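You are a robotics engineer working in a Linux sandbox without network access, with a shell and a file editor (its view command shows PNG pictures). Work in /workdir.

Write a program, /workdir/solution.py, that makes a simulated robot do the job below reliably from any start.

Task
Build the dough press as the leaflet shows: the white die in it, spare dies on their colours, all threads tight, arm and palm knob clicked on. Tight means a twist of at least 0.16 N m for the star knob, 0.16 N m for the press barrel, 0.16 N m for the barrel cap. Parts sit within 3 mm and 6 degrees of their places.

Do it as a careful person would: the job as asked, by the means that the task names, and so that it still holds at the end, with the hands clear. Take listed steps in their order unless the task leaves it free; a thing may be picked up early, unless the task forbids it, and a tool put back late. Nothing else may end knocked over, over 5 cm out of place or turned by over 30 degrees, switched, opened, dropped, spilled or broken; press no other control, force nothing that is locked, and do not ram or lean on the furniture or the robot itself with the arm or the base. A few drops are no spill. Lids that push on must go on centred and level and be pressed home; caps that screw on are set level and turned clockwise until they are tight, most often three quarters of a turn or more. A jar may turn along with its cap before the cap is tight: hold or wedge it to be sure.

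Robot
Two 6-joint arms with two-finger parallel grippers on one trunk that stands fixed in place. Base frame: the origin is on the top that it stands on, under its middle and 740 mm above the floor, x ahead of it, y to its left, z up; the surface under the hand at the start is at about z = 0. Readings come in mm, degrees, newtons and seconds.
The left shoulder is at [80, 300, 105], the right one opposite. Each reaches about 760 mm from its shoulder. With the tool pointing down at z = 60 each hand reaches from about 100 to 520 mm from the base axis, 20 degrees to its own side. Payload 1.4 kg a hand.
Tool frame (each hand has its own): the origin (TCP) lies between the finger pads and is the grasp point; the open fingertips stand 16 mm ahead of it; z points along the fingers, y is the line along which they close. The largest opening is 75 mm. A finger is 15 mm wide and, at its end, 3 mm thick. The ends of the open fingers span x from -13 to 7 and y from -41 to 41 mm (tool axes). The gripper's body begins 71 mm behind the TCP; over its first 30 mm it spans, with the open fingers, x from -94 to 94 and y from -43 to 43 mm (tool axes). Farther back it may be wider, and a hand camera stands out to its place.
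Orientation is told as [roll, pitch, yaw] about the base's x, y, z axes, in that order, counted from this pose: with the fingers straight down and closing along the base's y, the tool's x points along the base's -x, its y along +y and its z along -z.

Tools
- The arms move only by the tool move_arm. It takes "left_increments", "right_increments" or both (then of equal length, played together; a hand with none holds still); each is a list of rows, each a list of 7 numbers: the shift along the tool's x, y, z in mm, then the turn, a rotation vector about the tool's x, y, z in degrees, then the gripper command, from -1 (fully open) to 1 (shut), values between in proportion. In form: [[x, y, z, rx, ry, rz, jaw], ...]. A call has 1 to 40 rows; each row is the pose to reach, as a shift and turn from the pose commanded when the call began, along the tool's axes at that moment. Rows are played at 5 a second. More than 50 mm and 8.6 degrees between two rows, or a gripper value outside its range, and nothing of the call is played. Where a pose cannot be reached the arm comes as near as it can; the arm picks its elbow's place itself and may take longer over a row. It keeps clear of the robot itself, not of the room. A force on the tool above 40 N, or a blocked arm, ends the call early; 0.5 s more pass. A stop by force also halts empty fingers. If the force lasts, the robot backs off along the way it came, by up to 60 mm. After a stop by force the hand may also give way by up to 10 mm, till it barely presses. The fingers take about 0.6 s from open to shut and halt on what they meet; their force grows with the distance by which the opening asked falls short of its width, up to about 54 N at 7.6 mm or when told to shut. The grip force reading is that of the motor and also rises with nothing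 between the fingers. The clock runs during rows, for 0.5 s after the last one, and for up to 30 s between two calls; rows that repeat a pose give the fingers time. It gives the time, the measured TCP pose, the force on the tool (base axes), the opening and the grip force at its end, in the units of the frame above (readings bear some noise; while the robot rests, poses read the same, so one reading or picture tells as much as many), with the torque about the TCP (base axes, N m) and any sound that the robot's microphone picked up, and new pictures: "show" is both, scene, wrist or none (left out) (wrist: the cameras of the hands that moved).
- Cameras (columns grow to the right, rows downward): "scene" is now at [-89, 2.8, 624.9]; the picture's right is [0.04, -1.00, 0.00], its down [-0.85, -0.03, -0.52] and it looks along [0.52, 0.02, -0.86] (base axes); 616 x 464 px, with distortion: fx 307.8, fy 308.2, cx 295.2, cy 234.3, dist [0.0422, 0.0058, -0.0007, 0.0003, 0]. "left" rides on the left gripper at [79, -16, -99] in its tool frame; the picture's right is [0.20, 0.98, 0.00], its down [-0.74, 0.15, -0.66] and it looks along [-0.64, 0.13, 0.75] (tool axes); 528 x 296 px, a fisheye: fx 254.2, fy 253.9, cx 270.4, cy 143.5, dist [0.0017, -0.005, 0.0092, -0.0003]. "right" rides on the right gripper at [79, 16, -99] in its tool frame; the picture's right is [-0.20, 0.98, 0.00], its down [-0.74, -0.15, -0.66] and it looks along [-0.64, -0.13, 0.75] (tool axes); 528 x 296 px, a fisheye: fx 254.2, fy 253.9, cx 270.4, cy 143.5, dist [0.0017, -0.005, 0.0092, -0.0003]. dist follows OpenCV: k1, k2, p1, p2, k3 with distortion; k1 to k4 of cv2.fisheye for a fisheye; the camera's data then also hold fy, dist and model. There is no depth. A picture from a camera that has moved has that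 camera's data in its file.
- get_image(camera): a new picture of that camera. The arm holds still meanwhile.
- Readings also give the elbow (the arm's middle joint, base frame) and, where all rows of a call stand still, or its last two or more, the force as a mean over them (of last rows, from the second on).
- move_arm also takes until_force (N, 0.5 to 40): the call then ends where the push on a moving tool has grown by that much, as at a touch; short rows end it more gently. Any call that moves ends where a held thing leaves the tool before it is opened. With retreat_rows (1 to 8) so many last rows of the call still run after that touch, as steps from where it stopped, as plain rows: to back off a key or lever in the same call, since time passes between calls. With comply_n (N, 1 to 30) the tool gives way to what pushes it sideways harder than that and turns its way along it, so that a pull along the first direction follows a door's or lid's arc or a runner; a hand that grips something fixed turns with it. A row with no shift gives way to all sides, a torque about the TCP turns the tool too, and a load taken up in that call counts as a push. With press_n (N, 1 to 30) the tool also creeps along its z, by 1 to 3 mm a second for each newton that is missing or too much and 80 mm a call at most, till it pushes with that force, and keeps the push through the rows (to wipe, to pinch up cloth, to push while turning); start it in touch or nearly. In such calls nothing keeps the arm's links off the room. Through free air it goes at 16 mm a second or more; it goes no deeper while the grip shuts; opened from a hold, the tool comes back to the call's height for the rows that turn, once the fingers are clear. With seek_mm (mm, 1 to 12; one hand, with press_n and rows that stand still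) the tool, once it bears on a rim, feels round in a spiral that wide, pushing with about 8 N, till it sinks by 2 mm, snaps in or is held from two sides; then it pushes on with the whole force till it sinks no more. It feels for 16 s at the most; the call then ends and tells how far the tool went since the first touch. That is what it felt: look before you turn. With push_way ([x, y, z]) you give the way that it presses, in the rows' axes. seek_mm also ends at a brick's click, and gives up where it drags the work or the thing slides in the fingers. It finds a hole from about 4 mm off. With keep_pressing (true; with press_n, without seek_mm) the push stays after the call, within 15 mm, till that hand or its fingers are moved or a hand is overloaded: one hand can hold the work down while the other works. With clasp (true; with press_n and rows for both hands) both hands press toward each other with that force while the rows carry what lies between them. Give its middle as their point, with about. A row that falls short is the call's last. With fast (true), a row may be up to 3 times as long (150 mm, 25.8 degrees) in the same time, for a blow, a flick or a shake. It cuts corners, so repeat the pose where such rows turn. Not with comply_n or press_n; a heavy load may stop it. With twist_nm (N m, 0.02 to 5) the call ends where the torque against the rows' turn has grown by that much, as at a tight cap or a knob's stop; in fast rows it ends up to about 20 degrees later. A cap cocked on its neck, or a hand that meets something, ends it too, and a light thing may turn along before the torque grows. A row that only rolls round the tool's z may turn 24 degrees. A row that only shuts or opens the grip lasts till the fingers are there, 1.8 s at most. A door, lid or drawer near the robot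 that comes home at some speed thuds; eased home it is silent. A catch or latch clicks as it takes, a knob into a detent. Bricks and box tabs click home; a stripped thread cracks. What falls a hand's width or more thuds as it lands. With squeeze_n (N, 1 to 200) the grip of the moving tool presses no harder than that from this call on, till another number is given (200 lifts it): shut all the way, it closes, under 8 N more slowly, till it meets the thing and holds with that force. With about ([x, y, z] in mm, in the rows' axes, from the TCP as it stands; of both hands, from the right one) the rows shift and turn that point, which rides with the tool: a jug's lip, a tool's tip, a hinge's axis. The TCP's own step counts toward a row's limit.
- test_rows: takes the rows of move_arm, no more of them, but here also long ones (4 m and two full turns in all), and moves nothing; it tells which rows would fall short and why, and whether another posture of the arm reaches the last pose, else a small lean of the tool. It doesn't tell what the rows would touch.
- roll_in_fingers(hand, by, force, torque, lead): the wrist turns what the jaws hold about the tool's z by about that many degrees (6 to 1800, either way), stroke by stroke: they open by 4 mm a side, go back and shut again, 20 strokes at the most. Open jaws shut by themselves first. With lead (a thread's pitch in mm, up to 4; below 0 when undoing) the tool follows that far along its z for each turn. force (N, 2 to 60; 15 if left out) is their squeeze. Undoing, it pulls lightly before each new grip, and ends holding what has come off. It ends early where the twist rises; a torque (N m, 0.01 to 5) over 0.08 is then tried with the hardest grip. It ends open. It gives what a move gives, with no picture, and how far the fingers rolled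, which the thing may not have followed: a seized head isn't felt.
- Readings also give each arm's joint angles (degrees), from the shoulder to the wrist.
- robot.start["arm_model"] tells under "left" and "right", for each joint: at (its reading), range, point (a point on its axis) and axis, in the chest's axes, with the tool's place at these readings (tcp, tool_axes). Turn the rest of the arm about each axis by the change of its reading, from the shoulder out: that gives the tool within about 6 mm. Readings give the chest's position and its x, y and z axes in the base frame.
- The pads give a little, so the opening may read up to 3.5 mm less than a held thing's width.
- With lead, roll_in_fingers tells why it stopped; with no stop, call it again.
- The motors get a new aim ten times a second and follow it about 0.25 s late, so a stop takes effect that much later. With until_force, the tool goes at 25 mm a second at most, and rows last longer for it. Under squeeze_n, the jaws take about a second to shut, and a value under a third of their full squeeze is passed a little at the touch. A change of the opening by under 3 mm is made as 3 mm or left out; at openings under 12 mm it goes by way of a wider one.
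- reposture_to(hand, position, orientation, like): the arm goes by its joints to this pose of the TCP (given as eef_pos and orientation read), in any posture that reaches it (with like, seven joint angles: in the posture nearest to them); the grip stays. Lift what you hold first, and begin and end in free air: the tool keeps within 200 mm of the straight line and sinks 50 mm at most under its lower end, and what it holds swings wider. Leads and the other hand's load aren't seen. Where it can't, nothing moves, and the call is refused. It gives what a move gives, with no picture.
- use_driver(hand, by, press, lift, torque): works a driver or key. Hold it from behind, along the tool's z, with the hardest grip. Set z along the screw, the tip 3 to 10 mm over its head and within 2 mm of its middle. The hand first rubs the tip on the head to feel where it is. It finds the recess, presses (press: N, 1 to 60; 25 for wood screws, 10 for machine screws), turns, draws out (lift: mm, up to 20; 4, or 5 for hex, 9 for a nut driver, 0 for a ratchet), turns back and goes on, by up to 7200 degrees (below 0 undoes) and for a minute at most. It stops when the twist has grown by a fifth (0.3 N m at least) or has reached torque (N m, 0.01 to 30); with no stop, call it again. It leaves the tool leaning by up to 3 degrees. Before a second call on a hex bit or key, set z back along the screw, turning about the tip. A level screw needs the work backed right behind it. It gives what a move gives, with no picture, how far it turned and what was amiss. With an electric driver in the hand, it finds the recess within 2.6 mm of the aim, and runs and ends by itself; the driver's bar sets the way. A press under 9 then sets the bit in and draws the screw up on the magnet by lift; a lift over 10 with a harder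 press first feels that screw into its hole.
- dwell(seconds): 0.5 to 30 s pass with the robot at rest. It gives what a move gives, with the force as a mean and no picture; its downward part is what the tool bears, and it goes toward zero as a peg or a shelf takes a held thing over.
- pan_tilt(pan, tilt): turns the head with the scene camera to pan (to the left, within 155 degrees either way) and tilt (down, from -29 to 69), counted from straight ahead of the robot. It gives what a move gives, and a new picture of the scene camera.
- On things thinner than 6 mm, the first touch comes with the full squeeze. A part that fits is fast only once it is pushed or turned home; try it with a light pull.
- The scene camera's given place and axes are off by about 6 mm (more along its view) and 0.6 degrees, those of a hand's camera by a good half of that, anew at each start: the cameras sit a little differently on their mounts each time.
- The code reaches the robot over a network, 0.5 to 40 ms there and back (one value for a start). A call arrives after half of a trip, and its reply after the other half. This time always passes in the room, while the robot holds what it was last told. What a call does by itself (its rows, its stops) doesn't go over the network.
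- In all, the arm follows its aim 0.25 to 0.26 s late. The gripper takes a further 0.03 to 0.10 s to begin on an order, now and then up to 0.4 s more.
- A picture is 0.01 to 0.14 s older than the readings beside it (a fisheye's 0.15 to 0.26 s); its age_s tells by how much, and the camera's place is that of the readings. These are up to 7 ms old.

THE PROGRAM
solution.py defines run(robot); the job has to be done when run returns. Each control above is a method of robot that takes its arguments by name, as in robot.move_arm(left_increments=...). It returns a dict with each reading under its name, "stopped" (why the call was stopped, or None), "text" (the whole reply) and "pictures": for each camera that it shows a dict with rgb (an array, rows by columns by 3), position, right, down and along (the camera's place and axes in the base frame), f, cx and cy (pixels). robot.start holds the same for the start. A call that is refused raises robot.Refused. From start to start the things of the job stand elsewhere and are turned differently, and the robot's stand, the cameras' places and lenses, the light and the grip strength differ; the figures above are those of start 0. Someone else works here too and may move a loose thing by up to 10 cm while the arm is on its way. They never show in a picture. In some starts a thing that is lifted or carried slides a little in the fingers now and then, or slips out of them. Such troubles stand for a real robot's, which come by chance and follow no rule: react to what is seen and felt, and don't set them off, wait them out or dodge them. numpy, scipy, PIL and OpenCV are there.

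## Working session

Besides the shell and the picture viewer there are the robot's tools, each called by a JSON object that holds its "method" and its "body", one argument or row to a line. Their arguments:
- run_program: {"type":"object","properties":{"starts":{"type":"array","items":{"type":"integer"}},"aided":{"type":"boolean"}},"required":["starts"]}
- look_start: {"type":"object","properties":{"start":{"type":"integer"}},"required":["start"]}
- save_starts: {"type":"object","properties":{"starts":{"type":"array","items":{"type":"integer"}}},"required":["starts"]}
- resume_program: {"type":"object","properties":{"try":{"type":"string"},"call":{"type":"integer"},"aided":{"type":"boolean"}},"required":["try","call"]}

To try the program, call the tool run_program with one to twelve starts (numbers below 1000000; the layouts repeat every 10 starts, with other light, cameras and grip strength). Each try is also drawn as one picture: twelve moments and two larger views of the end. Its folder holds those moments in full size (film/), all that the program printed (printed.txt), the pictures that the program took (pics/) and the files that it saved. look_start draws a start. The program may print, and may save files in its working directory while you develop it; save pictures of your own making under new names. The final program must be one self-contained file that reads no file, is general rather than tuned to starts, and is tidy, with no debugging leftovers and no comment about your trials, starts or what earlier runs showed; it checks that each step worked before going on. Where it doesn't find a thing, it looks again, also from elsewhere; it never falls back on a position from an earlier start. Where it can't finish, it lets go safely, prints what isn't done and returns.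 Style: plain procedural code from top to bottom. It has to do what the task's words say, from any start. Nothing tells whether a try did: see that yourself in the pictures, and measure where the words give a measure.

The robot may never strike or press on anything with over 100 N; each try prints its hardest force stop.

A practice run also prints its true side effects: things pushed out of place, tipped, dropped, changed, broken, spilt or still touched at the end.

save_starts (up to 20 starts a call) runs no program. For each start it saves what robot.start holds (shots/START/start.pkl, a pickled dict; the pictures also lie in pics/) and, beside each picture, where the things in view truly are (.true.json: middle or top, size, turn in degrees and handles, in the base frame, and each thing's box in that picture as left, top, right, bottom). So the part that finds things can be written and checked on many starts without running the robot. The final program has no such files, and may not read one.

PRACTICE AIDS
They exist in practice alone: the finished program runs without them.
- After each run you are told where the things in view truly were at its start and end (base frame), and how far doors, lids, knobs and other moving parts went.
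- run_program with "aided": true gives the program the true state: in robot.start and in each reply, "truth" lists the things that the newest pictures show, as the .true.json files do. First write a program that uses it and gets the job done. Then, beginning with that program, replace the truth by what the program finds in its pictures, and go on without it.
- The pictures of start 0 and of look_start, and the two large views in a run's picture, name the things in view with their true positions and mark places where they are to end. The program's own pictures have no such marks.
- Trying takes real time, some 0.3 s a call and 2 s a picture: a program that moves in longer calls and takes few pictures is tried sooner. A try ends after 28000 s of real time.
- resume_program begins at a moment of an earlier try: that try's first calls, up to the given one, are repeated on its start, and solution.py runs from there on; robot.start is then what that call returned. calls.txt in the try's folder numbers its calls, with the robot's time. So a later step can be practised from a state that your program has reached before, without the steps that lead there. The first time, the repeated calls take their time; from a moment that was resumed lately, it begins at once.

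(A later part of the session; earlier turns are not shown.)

```bash
cd /workdir; ls -la . src dev; wc -l src/*.py
```

```text
.:
total 112
drwxr-xr-x  8 agent agent  4096 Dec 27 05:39 .
drwxr-xr-x 22 root  root   4096 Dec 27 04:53 ..
drwxr-xr-x  2 agent agent  4096 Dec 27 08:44 dev
drwxr-xr-x  2 agent agent  4096 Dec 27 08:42 pics
drwxr-xr-x 30 agent agent  4096 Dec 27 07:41 runs
drwxr-xr-x 42 agent agent  4096 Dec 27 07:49 shots
-rw-r--r--  1 agent agent 69225 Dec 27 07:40 solution.py
drwxr-xr-x  2 agent agent  4096 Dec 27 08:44 src
drwxr-xr-x  3 agent agent  4096 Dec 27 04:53 start0
-rw-r--r--  1 agent agent   438 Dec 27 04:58 truth_tab.py

dev:
total 716
drwxr-xr-x 2 agent agent   4096 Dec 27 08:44 .
drwxr-xr-x 8 agent agent   4096 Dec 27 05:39 ..
-rw-r--r-- 1 agent agent   1240 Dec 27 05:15 an3.py
-rw-r--r-- 1 agent agent 263383 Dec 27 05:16 an3_005_start15.pkl
-rw-r--r-- 1 agent agent 246930 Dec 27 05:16 an3_005_start3.pkl
-rw-r--r-- 1 agent agent   2038 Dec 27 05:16 an4.py
-rw-r--r-- 1 agent agent   4755 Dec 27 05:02 base.py
-rw-r--r-- 1 agent agent    687 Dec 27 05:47 build.py
-rw-r--r-- 1 agent agent   2500 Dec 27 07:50 c1.py
-rw-r--r-- 1 agent agent   2016 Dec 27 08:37 c2.py
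-rw-r--r-- 1 agent agent   1645 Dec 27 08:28 c3.py
-rw-r--r-- 1 agent agent   1802 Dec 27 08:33 c4.py
-rw-r--r-- 1 agent agent    803 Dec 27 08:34 c5.py
-rw-r--r-- 1 agent agent    210 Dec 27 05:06 crop.py
-rw-r--r-- 1 agent agent    551 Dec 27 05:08 data.py
-rw-r--r-- 1 agent agent   1666 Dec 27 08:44 ds.py
-rw-r--r-- 1 agent agent    688 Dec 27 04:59 e1.py
-rw-r--r-- 1 agent agent   1887 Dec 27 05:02 e2.py
-rw-r--r-- 1 agent agent   1635 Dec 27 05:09 e3.py
-rw-r--r-- 1 agent agent   2921 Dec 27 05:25 e4.py
-rw-r--r-- 1 agent agent   3567 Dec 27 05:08 geo1.py
-rw-r--r-- 1 agent agent    893 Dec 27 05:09 geo2.py
-rw-r--r-- 1 agent agent   5272 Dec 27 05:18 geo3.py
-rw-r--r-- 1 agent agent    698 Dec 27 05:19 geo4.py
-rw-r--r-- 1 agent agent   2550 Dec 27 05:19 geo5.py
-rw-r--r-- 1 agent agent   6997 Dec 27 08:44 hooks.py
-rw-r--r-- 1 agent agent   2124 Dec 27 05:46 lib.py
-rw-r--r-- 1 agent agent    948 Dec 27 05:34 mont.py
-rw-r--r-- 1 agent agent    987 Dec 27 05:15 parts.py
-rw-r--r-- 1 agent agent   2134 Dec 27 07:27 sim.py
-rw-r--r-- 1 agent agent   4125 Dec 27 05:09 stand_fit.pkl
-rw-r--r-- 1 agent agent   1020 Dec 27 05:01 t1.py
-rw-r--r-- 1 agent agent    738 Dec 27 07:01 t10.py
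-rw-r--r-- 1 agent agent    521 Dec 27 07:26 t11.py
-rw-r--r-- 1 agent agent    694 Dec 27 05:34 t2.py
-rw-r--r-- 1 agent agent    962 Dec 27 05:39 t3.py
-rw-r--r-- 1 agent agent    855 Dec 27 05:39 t4.py
-rw-r--r-- 1 agent agent    581 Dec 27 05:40 t5.py
-rw-r--r-- 1 agent agent    649 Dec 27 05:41 t6.py
-rw-r--r-- 1 agent agent    884 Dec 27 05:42 t7.py
-rw-r--r-- 1 agent agent   1636 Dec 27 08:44 t8.py
-rw-r--r-- 1 agent agent    919 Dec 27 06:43 t9.py
-rw-r--r-- 1 agent agent  10388 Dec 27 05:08 vis.py
-rw-r--r-- 1 agent agent   2072 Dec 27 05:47 x1.py
-rw-r--r-- 1 agent agent   2050 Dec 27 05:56 x2.py
-rw-r--r-- 1 agent agent   1701 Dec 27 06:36 x3.py
-rw-r--r-- 1 agent agent   1243 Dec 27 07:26 x4.py
-rw-r--r-- 1 agent agent   1535 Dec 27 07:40 x5.py
-rw-r--r-- 1 agent agent    642 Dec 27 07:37 zoom.py

src:
total 120
drwxr-xr-x 2 agent agent  4096 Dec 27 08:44 .
drwxr-xr-x 8 agent agent  4096 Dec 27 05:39 ..
-rw-r--r-- 1 agent agent  4610 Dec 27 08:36 10_geometry.py
-rw-r--r-- 1 agent agent  8872 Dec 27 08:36 20_shapes.py
-rw-r--r-- 1 agent agent  9013 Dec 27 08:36 30_vision.py
-rw-r--r-- 1 agent agent  6676 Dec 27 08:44 40_belief.py
-rw-r--r-- 1 agent agent  3159 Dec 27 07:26 45_look.py
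-rw-r--r-- 1 agent agent 13277 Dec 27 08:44 47_find.py
-rw-r--r-- 1 agent agent  6107 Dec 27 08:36 50_room.py
-rw-r--r-- 1 agent agent  6122 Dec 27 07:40 55_motion.py
-rw-r--r-- 1 agent agent  8125 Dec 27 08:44 60_plan.py
-rw-r--r-- 1 agent agent  4752 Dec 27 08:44 65_seek.py
-rw-r--r-- 1 agent agent 10756 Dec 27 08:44 70_handle.py
-rw-r--r-- 1 agent agent  4274 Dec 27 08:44 80_run.py
  129 src/10_geometry.py
  161 src/20_shapes.py
  171 src/30_vision.py
  160 src/40_belief.py
   71 src/45_look.py
  229 src/47_find.py
  103 src/50_room.py
  137 src/55_motion.py
  154 src/60_plan.py
  113 src/65_seek.py
  254 src/70_handle.py
  111 src/80_run.py
 1793 total
```

```bash
cd /workdir; cat src/10_geometry.py src/20_shapes.py src/30_vision.py
```

```text
"""Builds the dough press: the left hand assembles, the right hand passes parts over.

Lengths are in mm, angles in degrees, poses are 4 x 4 matrices in the base frame.
"""
import itertools

import cv2
import numpy as np
from numpy.linalg import inv, norm
from scipy.spatial import ConvexHull, cKDTree
from scipy.spatial.transform import Rotation

JOB = {}


# ---------------------------------------------------------------- poses

def shift(x=0.0, y=0.0, z=0.0):
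    x, y, z = np.broadcast_arrays(x, y, z)
    T = np.tile(np.eye(4), x.shape + (1, 1))
    T[..., 0, 3], T[..., 1, 3], T[..., 2, 3] = x, y, z
    return T


def turn(axis, degrees):
    i = ('xyz'.index(axis) + 1) % 3
    j = (i + 1) % 3
    a = np.radians(degrees)
    T = np.tile(np.eye(4), np.shape(a) + (1, 1))
    T[..., i, i] = T[..., j, j] = np.cos(a)
    T[..., j, i], T[..., i, j] = np.sin(a), -np.sin(a)
    return T


def apply(T, points):
    return points @ np.swapaxes(T[..., :3, :3], -1, -2) + T[..., None, :3, 3]


def unit(v):
    return v / np.maximum(norm(v, axis=-1, keepdims=True), 1e-9)


def angle(y, x):
    return np.degrees(np.arctan2(y, x))


def twist(v):
    """The pose given by a shift and a rotation vector."""
    v = np.asarray(v, float)
    T = shift(v[..., 0], v[..., 1], v[..., 2])
    T[..., :3, :3] = Rotation.from_rotvec(v[..., 3:], degrees=True).as_matrix()
    return T


def untwist(T):
    return np.concatenate([T[..., :3, 3], Rotation.from_matrix(T[..., :3, :3]).as_rotvec(degrees=True)], -1)


def adjoint(T):
    """Carries a small twist in the frame T over to the frame that T is given in."""
    A = np.zeros((6, 6))
    A[:3, :3] = A[3:, 3:] = T[:3, :3]
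    A[:3, 3:] = np.radians(np.cross(T[:3, 3], T[:3, :3].T).T)
    return A


def spread(mm, degrees):
    return np.diag(np.r_[np.broadcast_to(mm, 3), np.broadcast_to(degrees, 3)] ** 2.0)


def lean(T):
    """The angle between a pose's z axis and the vertical."""
    return angle(np.hypot(T[..., 0, 2], T[..., 1, 2]), T[..., 2, 2])


DOWN = np.diag([-1.0, 1.0, -1.0, 1.0])


# ---------------------------------------------------------------- arm kinematics

SIDE = {'left': 1.0, 'right': -1.0}
SHOULDER, UPPER_ARM, FOREARM, FOREARM_RISE, WRIST, PALM, FINGER_OFFSET = 20.0, 264.0, 245.0, 60.0, 74.0, 166.1, 44.3
LOWEST = np.array([-95.0, -60.0, 26.0, -80.0, 15.0, -112.0])
HIGHEST = np.array([125.0, 105.0, 165.0, 83.0, 165.0, 112.0])


def link_frames(hand, q):
    """The frames of the six joints and of the tool."""
    s, q = SIDE[hand], np.asarray(q, float)
    steps = (shift(60, 300 * s, 105) @ turn('z', -s * q[..., 0]), shift(SHOULDER) @ turn('y', q[..., 1]),
             shift(z=UPPER_ARM) @ turn('y', q[..., 2]), shift(-FOREARM_RISE, 0, FOREARM) @ turn('y', q[..., 3]),
             shift(z=WRIST) @ turn('x', s * (90 - q[..., 4])), turn('z', -s * q[..., 5]), shift(FINGER_OFFSET, 0, PALM))
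    return list(itertools.accumulate(steps, np.matmul))


def forward(hand, q):
    return link_frames(hand, q)[-1]


def inverse(hand, T):
    """Joint angles for tool poses; the elbow comes out straight where a pose is too far."""
    s = SIDE[hand]
    T = shift(-60, -300 * s, -105) @ T @ shift(-FINGER_OFFSET, 0, -PALM)
    swing = angle(T[..., 1, 3], T[..., 0, 3])
    T = shift(-SHOULDER) @ turn('z', -swing) @ T
    pitch = angle(T[..., 0, 2], T[..., 2, 2]) % 360
    aside = -np.degrees(np.arcsin(np.clip(T[..., 1, 2], -1, 1)))
    rest = turn('x', -aside) @ turn('y', -pitch) @ T
    x = T[..., 0, 3] - WRIST * np.sin(np.radians(pitch))
    z = T[..., 2, 3] - WRIST * np.cos(np.radians(pitch))
    length = np.hypot(FOREARM, FOREARM_RISE)
    bend = np.arccos(np.clip((x * x + z * z - UPPER_ARM ** 2 - length ** 2) / (2 * UPPER_ARM * length), -1, 1))
    upper = angle(x, z) - angle(length * np.sin(bend), UPPER_ARM + length * np.cos(bend))
    elbow = np.degrees(bend) + angle(FOREARM_RISE, FOREARM)
    return np.stack([-s * swing, upper, elbow, pitch - upper - elbow, 90 - s * aside,
                     -s * angle(rest[..., 1, 0], rest[..., 0, 0])], -1)


def joint_twists(hand, q):
    """The tool's twist in the base frame per degree of each joint, and each joint's lever to the hand's weight."""
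    frames = link_frames(hand, q)
    s = SIDE[hand]
    axes = np.array([F[:3, k] * sign for F, k, sign in zip(frames, (2, 1, 1, 1, 0, 2), (-s, 1, 1, 1, -s, -s))])
    points = np.array([F[:3, 3] for F in frames[:6]])
    weight = apply(frames[-1], np.array([[-20.0, 0, -85]]))
    levers = (axes * np.cross(weight - points, [0, 0, -0.001])).sum(1)
    return np.c_[np.radians(np.cross(points, axes)), axes].T, levers


# ---------------------------------------------------------------- shapes
# A shape has edges (point, direction, radius of rounding, weight) to match with pictures, and convex solids
# (sign, planes, cylinder) that hide things and are in the way.

def ring(r, z, x=0.0, y=0.0, weight=1.0, rounding=0.0):
    a = np.linspace(0, 2 * np.pi, int(max(12, 2.2 * r)), endpoint=False)
    c, s, o = np.cos(a), np.sin(a), np.zeros_like(a)
    r, z = r - abs(rounding), z - rounding
    return np.vstack([np.c_[x + r * c, y + r * s, z + o, -s, c, o, o + k, o + weight] for k in {rounding, -rounding}])


def line(p, q, weight=1.0, radius=0.0, gap=3.0):
    p, q = np.array(p, float), np.array(q, float)
    n = int(max(2, norm(q - p) / gap))
    along = (np.arange(n)[:, None] + 0.5) / n
    return np.c_[p + along * (q - p), np.tile(unit(q - p), (n, 1)), np.full(n, radius), np.full(n, weight)]


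def flanks(r, z0, z1, x=0.0, y=0.0, weight=1.0):
    return np.vstack([line((x, y, z0), (x, y, z1), weight, k) for k in (r, -r)])


def corners(a, b, x=0.0, y=0.0):
    return [(x + a, y + b), (x - a, y + b), (x - a, y - b), (x + a, y - b)]


def outline(points, z, weight=1.0, gap=3.0):
    return np.vstack([line((*points[k - 1], z), (*points[k], z), weight, gap=gap) for k in range(len(points))])


def uprights(points, z0, z1, weight=1.0):
    return np.vstack([line((*p, z0), (*p, z1), weight) for p in points])


def drum(r, z0, z1, x=0.0, y=0.0, sign=1):
    return sign, np.array([[0, 0, 1, -z1], [0, 0, -1, z0]], float), (x, y, r)


def hull(points, sign=1):
    return sign, np.unique(ConvexHull(points).equations.round(6), axis=0), None


def prism(points, z0, z1, sign=1):
    return hull([(*p, z) for p in points for z in (z0, z1)], sign)


def shape(edges, solids):
    edges = np.vstack(edges)
    middle = (edges[:, :3].min(0) + edges[:, :3].max(0)) / 2
    size = (norm(edges[:, :3] - middle, axis=1) + abs(edges[:, 6])).max()
    return {'edges': edges, 'solids': solids, 'middle': middle, 'size': size, 'hides itself': True}


def distance(solids, points):
    """How far points lie outside the solids; below 0 inside."""
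    out = np.full(points.shape[:-1], np.inf)
    for sign, planes, cylinder in solids:
        d = (points @ planes[:, :3].T + planes[:, 3]).max(-1)
        if cylinder:
            d = np.maximum(d, np.hypot(points[..., 0] - cylinder[0], points[..., 1] - cylinder[1]) - cylinder[2])
        out = np.minimum(out, d) if sign > 0 else np.maximum(out, -d)
    return out


def blocked(solids, points, eye, grown):
    """Which points the solids, grown by so much, hide from the eye."""
    way = unit(eye - points)
    probes = []
    for sign, planes, cylinder in solids:
        if sign < 0:
            continue
        slope = way @ planes[:, :3].T + 1e-9
        t = -(points @ planes[:, :3].T + planes[:, 3] - grown) / slope
        near, far = np.where(slope < 0, t, 0.6).max(1), np.where(slope > 0, t, np.inf).min(1)
        if cylinder:
            p, d = points[:, :2] - cylinder[:2], way[:, :2]
            a, b = (d * d).sum(1) + 1e-9, (p * d).sum(1)
            root = np.sqrt(np.maximum(b * b - a * ((p * p).sum(1) - (cylinder[2] + grown) ** 2), 0))
            near, far = np.maximum(near, (-b - root) / a), np.minimum(far, (root - b) / a)
        probes += [np.maximum(near, 0.6) + 0.1, far - 0.1]
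    t = np.clip(np.stack(probes, 1), 0.6, norm(eye - points, axis=1, keepdims=True))
    return (distance(solids, points[:, None] + t[..., None] * way[:, None]) < grown).any(1)


POCKETS = {'red die': -99.0, 'yellow die': -33.0, 'green die': 33.0, 'blue die': 99.0}
POCKET_ROW, POST, PRESS_AXIS, PIN_BLOCK = -42.0, (-60.0, 36.0), (30.0, 36.0), (112.0, 45.0)
PLATE_TOP, POCKET_FLOOR, POST_TOP, TENON_TOP, STUD_TOP, BLOCK_TOP = 16.0, 12.0, 93.5, 105.3, 120.0, 38.0


def stand_shape():
    edges = [outline(corners(134, 74), PLATE_TOP, 0.7, 5), ring(27.1, PLATE_TOP, *PRESS_AXIS),
             ring(2.3, BLOCK_TOP, *PIN_BLOCK), flanks(3.75, TENON_TOP, STUD_TOP - 2, *POST)]
    solids = [prism(corners(134, 74), 0, PLATE_TOP), drum(27.1, POCKET_FLOOR, 30, *PRESS_AXIS, -1)]
    for x in POCKETS.values():
        edges += [ring(16.8, 12.1, x, POCKET_ROW, 2), ring(23.85, PLATE_TOP, x, POCKET_ROW)]
        solids.append(drum(23.85, POCKET_FLOOR, 30, x, POCKET_ROW, -1))
    for place, half, z0, z1 in ((POST, 11.5, PLATE_TOP, POST_TOP), (POST, 6.85, POST_TOP, TENON_TOP),
                                (PIN_BLOCK, 8.85, PLATE_TOP, BLOCK_TOP)):
        square = corners(half, half, *place)
        edges += [uprights(square, z0, z1), outline(square, z1), outline(square, z0, 0.5)]
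        solids.append(prism(square, 0, z1))
    return shape(edges, solids + [drum(3.75, 0, STUD_TOP, *POST)])


def arm_shape():
    block, bar = corners(15.8, 15.8), corners(21.5, 10.8, 37.3)
    edges = [ring(26.8, 19.7, 90), ring(23.4, 19.7, 90), ring(26.8, 11.5, 90), ring(33, 11.5, 90), ring(33, 0, 90, 0, 0.5),
             ring(18.7, 14.8, 90), ring(23.4, 14.8, 90, 0, 0.5), ring(18.7, 0, 90, 0, 0.5), outline(block, 11.5, 1.5),
             outline(block, 0, 0.7), uprights(block, 0, 11.5, 0.5), outline(corners(7.35, 7.35), 11.5, 2, 2.5)]
    edges += [line((15.8, y, z), (59, y, z), weight) for y in (10.8, -10.8) for z, weight in ((11.3, 1.5), (0.5, 0.7))]
    solids = [drum(33, 0, 11.5, 90), drum(26.8, 0, 19.7, 90), prism(block, 0, 11.5), prism(bar, 0.5, 11.3),
              drum(23.4, 14.8, 30, 90, 0, -1), drum(18.7, -1, 30, 90, 0, -1), prism(corners(7.35, 7.35), -1, 30, -1)]
    return shape(edges, solids)


def hand_shape(opening):
    edges, solids = [], [prism(corners(52, 94, -42), -130, -66)]
    for s in (1, -1):
        tip = [(x, y, 15.1) for x in (6.7, -5.9) for y in (0, 2.7)]
        knee = [(7.4, 7.1, -12.6), (9.3, 0, -12.6), (-26.1, 0, -12.6), (-26.1, 5, -12.6)]
        root = [(9, 30, -50), (14.5, 30, -70), (14.5, 0, -70), (-70, 0, -70), (-70, 20, -70)]
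        slider = [(x, y, z) for x in (16, -60) for y in (-30, 30) for z in (-60, -70)]
        ends = [(-5.9, 0, 15), (-34.4, 0, -24), (6.7, 2.7, 15.1), (7.4, 7.1, -12.6), (7.4, 18.6, -40), (6.7, 0, 15.1)]
        tip, knee, root, slider, ends = ((np.array(p) + (0, opening / 2, 0)) * (1, s, 1) for p in (tip, knee, root, slider, ends))
        solids += [hull(np.r_[tip, knee]), hull(np.r_[knee, root]), hull(slider)]
        edges += [line(ends[a], ends[b], gap=2.5) for a, b in ((0, 1), (2, 3), (3, 4), (5, 0), (5, 2))]
    return {**shape(edges, solids), 'size': 400.0, 'hides itself': False}


def leaflet_shape():
    sheet = [(-96, -210, 0), (-96, 210, 0), (38, 210, 265), (38, -210, 265)]
    return shape([line(sheet[k - 1], sheet[k], gap=8) for k in range(4)], [hull(sheet + [(97, -210, 0), (97, 210, 0)])])


HEXAGON = [(18.4 * np.cos(a), 18.4 * np.sin(a)) for a in np.radians(np.arange(0, 360, 60))]
DIE = shape([ring(23, 12, rounding=2), ring(23, 0, weight=0.6, rounding=-2), flanks(23, 2, 10)], [drum(23, 0.6, 11.4)])
BOARD = shape([outline(corners(125, 125), 8, gap=6)], [prism(corners(125, 125), 0, 8)])
SHAPES = {
    'stand': stand_shape(), 'leaflet': leaflet_shape(), 'left board': BOARD, 'right board': BOARD,
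    'holder': shape([ring(22, 30), ring(22, 0)], [drum(22, 0, 30)]),
    'red die': DIE, 'yellow die': DIE, 'green die': DIE, 'blue die': DIE, 'white die': DIE,
    'cleaning pin': shape([ring(6.5, 61), ring(6.5, 21.5), flanks(6.5, 21.5, 61), flanks(1.5, 0, 21, weight=0.4)],
                          [drum(6.5, 21.5, 61), drum(1.5, 0, 22)]),
    'drip cup': shape([ring(26, 33), ring(23.9, 33), ring(26, 1, weight=0.5), ring(23.9, 3, weight=0.4), flanks(26, 1, 33)],
                      [drum(26, 0, 33), drum(23.9, 3, 40, sign=-1)]),
    'press arm': arm_shape(),
    'star knob': shape([outline(HEXAGON, 19, gap=2.5), outline(HEXAGON, 0, 0.7, 2.5), uprights(HEXAGON, 0, 19, 0.4), ring(3.9, 19)],
                       [prism(HEXAGON, 0, 19)]),
    'barrel': shape([ring(30, 0), ring(27.9, 0, weight=0.5), ring(30, 12), flanks(30, 0, 12), flanks(26.5, 12, 85),
                     ring(26.5, 85), ring(24.3, 85, weight=0.7)],
                    [drum(30, 0, 12), drum(26.5, 1, 85), drum(24.3, -1, 90, sign=-1), drum(27.9, -1, 8, sign=-1)]),
    'plunger': shape([ring(23, 10), ring(23, 0, weight=0.5), flanks(23, 0, 10), flanks(4.9, 10, 115), ring(4.9, 115), ring(4.9, 10)],
                     [drum(23, 0, 10), drum(4.9, 0, 115)]),
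    'barrel cap': shape([ring(30.2, 16), ring(5.45, 16), ring(30.2, 0, weight=0.6), flanks(30.2, 0, 16)],
                        [drum(30, 0, 16), drum(5.45, -1, 20, sign=-1)]),
    'palm knob': shape([ring(20.1, 17.5), ring(20.1, 29), flanks(20.1, 17.5, 29), ring(14.5, 34, weight=0.4), ring(11.7, 0),
                        flanks(11.7, 0, 17.5)], [drum(20, 17.5, 29), drum(17, 18, 31.5), drum(14.5, 18, 34), drum(11.7, 0, 18)]),
}
FLAT = ('left board', 'right board', 'holder')


# ---------------------------------------------------------------- matching shapes with pictures
# Here a pose T is that of a shape in the camera's frame, and its uncertainty that of a twist in the shape's own frame.

def project(picture, points):
    k = picture['dist']
    if picture['model'] == 'fisheye':
        r = np.maximum(np.hypot(points[..., 0], points[..., 1]), 1e-9)
        a = np.arctan2(r, points[..., 2])
        scale = a * (1 + a ** 2 * (k[0] + a ** 2 * (k[1] + a ** 2 * (k[2] + a ** 2 * k[3])))) / r
        x, y = points[..., 0] * scale, points[..., 1] * scale
    else:
        depth = np.maximum(points[..., 2], 1e-3)
        x, y = points[..., 0] / depth, points[..., 1] / depth
        r = np.minimum(x * x + y * y, 9.0)
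        scale = 1 + r * (k[0] + r * (k[1] + r * k[4]))
        x, y = x * scale + 2 * k[2] * x * y + k[3] * (r + 2 * x * x), y * scale + 2 * k[3] * x * y + k[2] * (r + 2 * y * y)
    return np.stack([picture['f'] * x + picture['cx'], picture['fy'] * y + picture['cy']], -1)


def in_frame(picture, pixels):
    height, width = picture['rgb'].shape[:2]
    inside = ((pixels > 4) & (pixels < (width - 5, height - 5))).all(-1)
    if picture['model'] == 'fisheye':
        inside &= norm(pixels - (picture['cx'], picture['cy']), axis=-1) < 1.03 * picture['f']
    return inside


def edge_points(form, T):
    """The shape's edge points, those on roundings moved to the outline as the camera sees it."""
    points, ways, radius = form['edges'][:, :3], form['edges'][:, 3:6], form['edges'][:, 6:7]
    sight = inv(T)[:3, 3] - points
    sight -= ways * (sight * ways).sum(1, keepdims=True)
    c = np.clip(radius / (norm(sight, axis=1, keepdims=True) + 1e-9), -1, 1)
    return points + radius * (unit(sight) * c + np.cross(ways, unit(sight)) * np.sqrt(1 - c * c))


def unhidden(points, others):
    """Which points (in the camera's frame) none of the other shapes hides."""
    free = np.ones(len(points), bool)
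    for form, T, grown in others:
        middle = apply(T, form['middle'][None])[0]
        near = np.flatnonzero(free & (norm(np.cross(unit(points), middle), axis=1) < form['size'] + grown))
        if len(near):
            free[near] = ~blocked(form['solids'], apply(inv(T), points[near]), inv(T)[:3, 3], grown)
    return free


def shaded(eye, points, centres, radii):
    """Which points the balls hide from the eye."""
    way, off = (points - eye)[..., None, :], centres - eye[..., None, :]
    along = np.clip((off * way).sum(-1) / (way * way).sum(-1), 0, 1)
    return (norm(along[..., None] * way - off, axis=-1) < radii).any(-1)


def visible(picture, form, T, others):
    points = apply(T, edge_points(form, T))
    index = np.flatnonzero(in_frame(picture, project(picture, points)) & (points[:, 2] > 10))
    index = index[~shaded(np.zeros(3), points[index], *picture['arms'])]
    return index[unhidden(points[index], [(form, T, -0.15)] * form['hides itself'] + others)]


def edge_normals(picture, form, T, index):
    points = edge_points(form, T)[index]
    pixels = project(picture, apply(T, points))
    way = unit(project(picture, apply(T, points + 0.2 * form['edges'][index, 3:6])) - pixels)
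    return points, pixels, np.c_[-way[:, 1], way[:, 0]]


def prepare(picture):
    """Adds to a picture its brightness and colour channels and the strength of its edges in eight directions."""
    smooth = cv2.GaussianBlur(picture['rgb'].astype(np.float32), (0, 0), 0.6)
    channels = smooth @ np.array([[0.33, 0.34, 0.33], [1, -1, 0], [0.5, 0.5, -1]], np.float32).T
    level = cv2.GaussianBlur(channels[..., 0], (0, 0), 2.5) + 25
    gx, gy = (cv2.Sobel(channels, -1, k, 1 - k, scale=1 / 8) / level[..., None] for k in (1, 0))
    even, odd = (gx * gx - gy * gy).sum(-1), 2 * (gx * gy).sum(-1)
    power = np.hypot(even, odd) + 1e-9
    ridges = [power / (power + FAINT ** 2) * (0.5 + 0.5 * (even * np.cos(a) + odd * np.sin(a)) / power) ** 4
              for a in np.arange(8, dtype=np.float32) * np.pi / 4]
    return {**picture, 'smooth': smooth, 'channels': channels, 'level': level, 'ridges': {0: np.array(ridges)}}


def ridge_maps(picture, width):
    if width not in picture['ridges']:
        disc = cv2.getStructuringElement(cv2.MORPH_ELLIPSE, (int(width) | 1,) * 2)
        maps = np.array([cv2.GaussianBlur(cv2.dilate(m, disc), (0, 0), 0.7 * width) for m in picture['ridges'][0]])
        picture['ridges'][width] = maps - 0.6 * maps.mean(0)
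    return picture['ridges'][width]


def search(picture, form, T, cov, others, count):
    """The poses around T whose edges fall best on the picture's, by random search from coarse to fine."""
    index = visible(picture, form, T, others)
    if len(index) < 12:
        return []
    index = index[::max(1, len(index) // 90)]
    points, pixels, normals = edge_normals(picture, form, T, index)
    facing = np.round(angle(normals[:, 1], normals[:, 0]) / 22.5).astype(int) % 8
    weights = form['edges'][index, 7] / form['edges'][index, 7].sum()
    root = np.linalg.cholesky(cov + 1e-8 * np.eye(6))
    random = np.random.default_rng(0)

    def seen_at(draws):
        return project(picture, apply(T @ twist(draws @ root.T), points))

    def merit(draws, width):
        at = np.clip(np.round(seen_at(draws)), 0, np.array(picture['level'].shape[::-1]) - 1).astype(int)
        return ridge_maps(picture, width)[facing, at[..., 1], at[..., 0]] @ weights - 0.002 * (draws ** 2).sum(1)

    draws = random.normal(size=(count, 6))
    wander = np.sqrt(((seen_at(draws[:40]) - pixels) ** 2).sum(-1).mean()) + 1e-6
    widths = [w for w in (6, 4, 2.5, 1.5, 1) if w <= max(1.5, wander / 2.5)]
    draws = draws[np.argsort(-merit(draws, widths[0]))[:12]]
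    for width in widths:
        for _ in range(3):
            steps = random.normal(size=(len(draws), 20, 6)) * random.uniform(0.3, 1.3, (len(draws), 20, 1))
            steps[:, 0] = 0
            tries = draws[:, None] + steps * min(0.7, 1.3 * width / wander)
            merits = merit(tries.reshape(-1, 6), width).reshape(len(draws), -1)
            draws = tries[np.arange(len(draws)), merits.argmax(1)]
        draws = draws[np.argsort(-merits.max(1))[:max(3, len(draws) * 2 // 3)]]
    return list(T @ twist(draws[:2] @ root.T))


FAINT = 0.04
ACROSS = np.arange(-6, 6.01, 0.5)


def nearest_edges(picture, pixels, normals, reach):
    """For each pixel, how far along its normal the picture has an edge, and how clear that is."""
    profiles = 0
    for k in (-1, 0, 1):
        at = (pixels + k * normals[:, ::-1] * (1, -1))[:, None] + normals[:, None] * ACROSS[:, None]
        profiles += cv2.remap(picture['channels'], at.astype(np.float32), None, cv2.INTER_CUBIC, borderMode=cv2.BORDER_REPLICATE)
    level = cv2.remap(picture['level'], pixels[:, None].astype(np.float32), None, cv2.INTER_LINEAR, borderMode=cv2.BORDER_REPLICATE)
    slope = norm(profiles[:, 2:] - profiles[:, :-2], axis=-1) / (3 * level)
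    before, here, after = slope[:, :-2], slope[:, 1:-1], slope[:, 2:]
    peak = (here >= before) & (here > after)
    offset = ACROSS[2:-2] + 0.25 * peak * (before - after) / np.minimum(before - 2 * here + after, -1e-6)
    clear = peak * here ** 2 / (here ** 2 + FAINT ** 2)
    best = np.arange(len(pixels)), (clear * np.sqrt(here) * np.exp(-0.5 * (offset / reach) ** 2)).argmax(1)
    return offset[best], clear[best]


def refine(picture, form, T, expected, cov, others):
    """Draws the shape's edges on to the picture's; gives the pose, how well it matches and what it tells."""
    prior = inv(cov + 1e-8 * np.eye(6))
    for k, reach in enumerate((2.5, 2.0, 1.5, 1.2, 1.0, 0.8, 0.8)):
        if k in (0, 3):
            index = visible(picture, form, T, others)
            if len(index) < 12:
                return None
        points, pixels, normals = edge_normals(picture, form, T, index)
        offset, clear = nearest_edges(picture, pixels, normals, reach)
        slopes = np.stack([((project(picture, apply(T, points + 0.01 * e)) - pixels) * normals).sum(1) * 100 for e in np.eye(3)], 1)
        slopes = np.c_[slopes, np.radians(np.cross(points, slopes))]
        weights = form['edges'][index, 7]
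        trusted = slopes.T * (weights * clear / (1 + (offset / (0.7 * reach)) ** 2) ** 2 / 0.5)
        information, pull = trusted @ slopes, trusted @ offset
        away = untwist(inv(expected) @ T)
        step = np.linalg.solve(information + prior, pull - prior @ away)
        T = T @ twist(step)
    hits = clear * np.exp(-0.5 * (offset / 0.8) ** 2)
    return {'pose': T, 'information': information, 'pull': pull - information @ step, 'match': hits @ weights / weights.sum(),
            'amount': weights.sum(), 'strain': away @ prior @ away, 'pixels': pixels, 'hits': hits}


def fit(picture, form, T, cov, others, count=800):
    fits = [refine(picture, form, start, T, cov, others) for start in search(picture, form, T, cov, others, count) + [T]]
    return max(filter(None, fits), key=lambda f: f['match'] * f['amount'] ** 0.3 * (1 - 0.004 * f['strain']), default=None)
```

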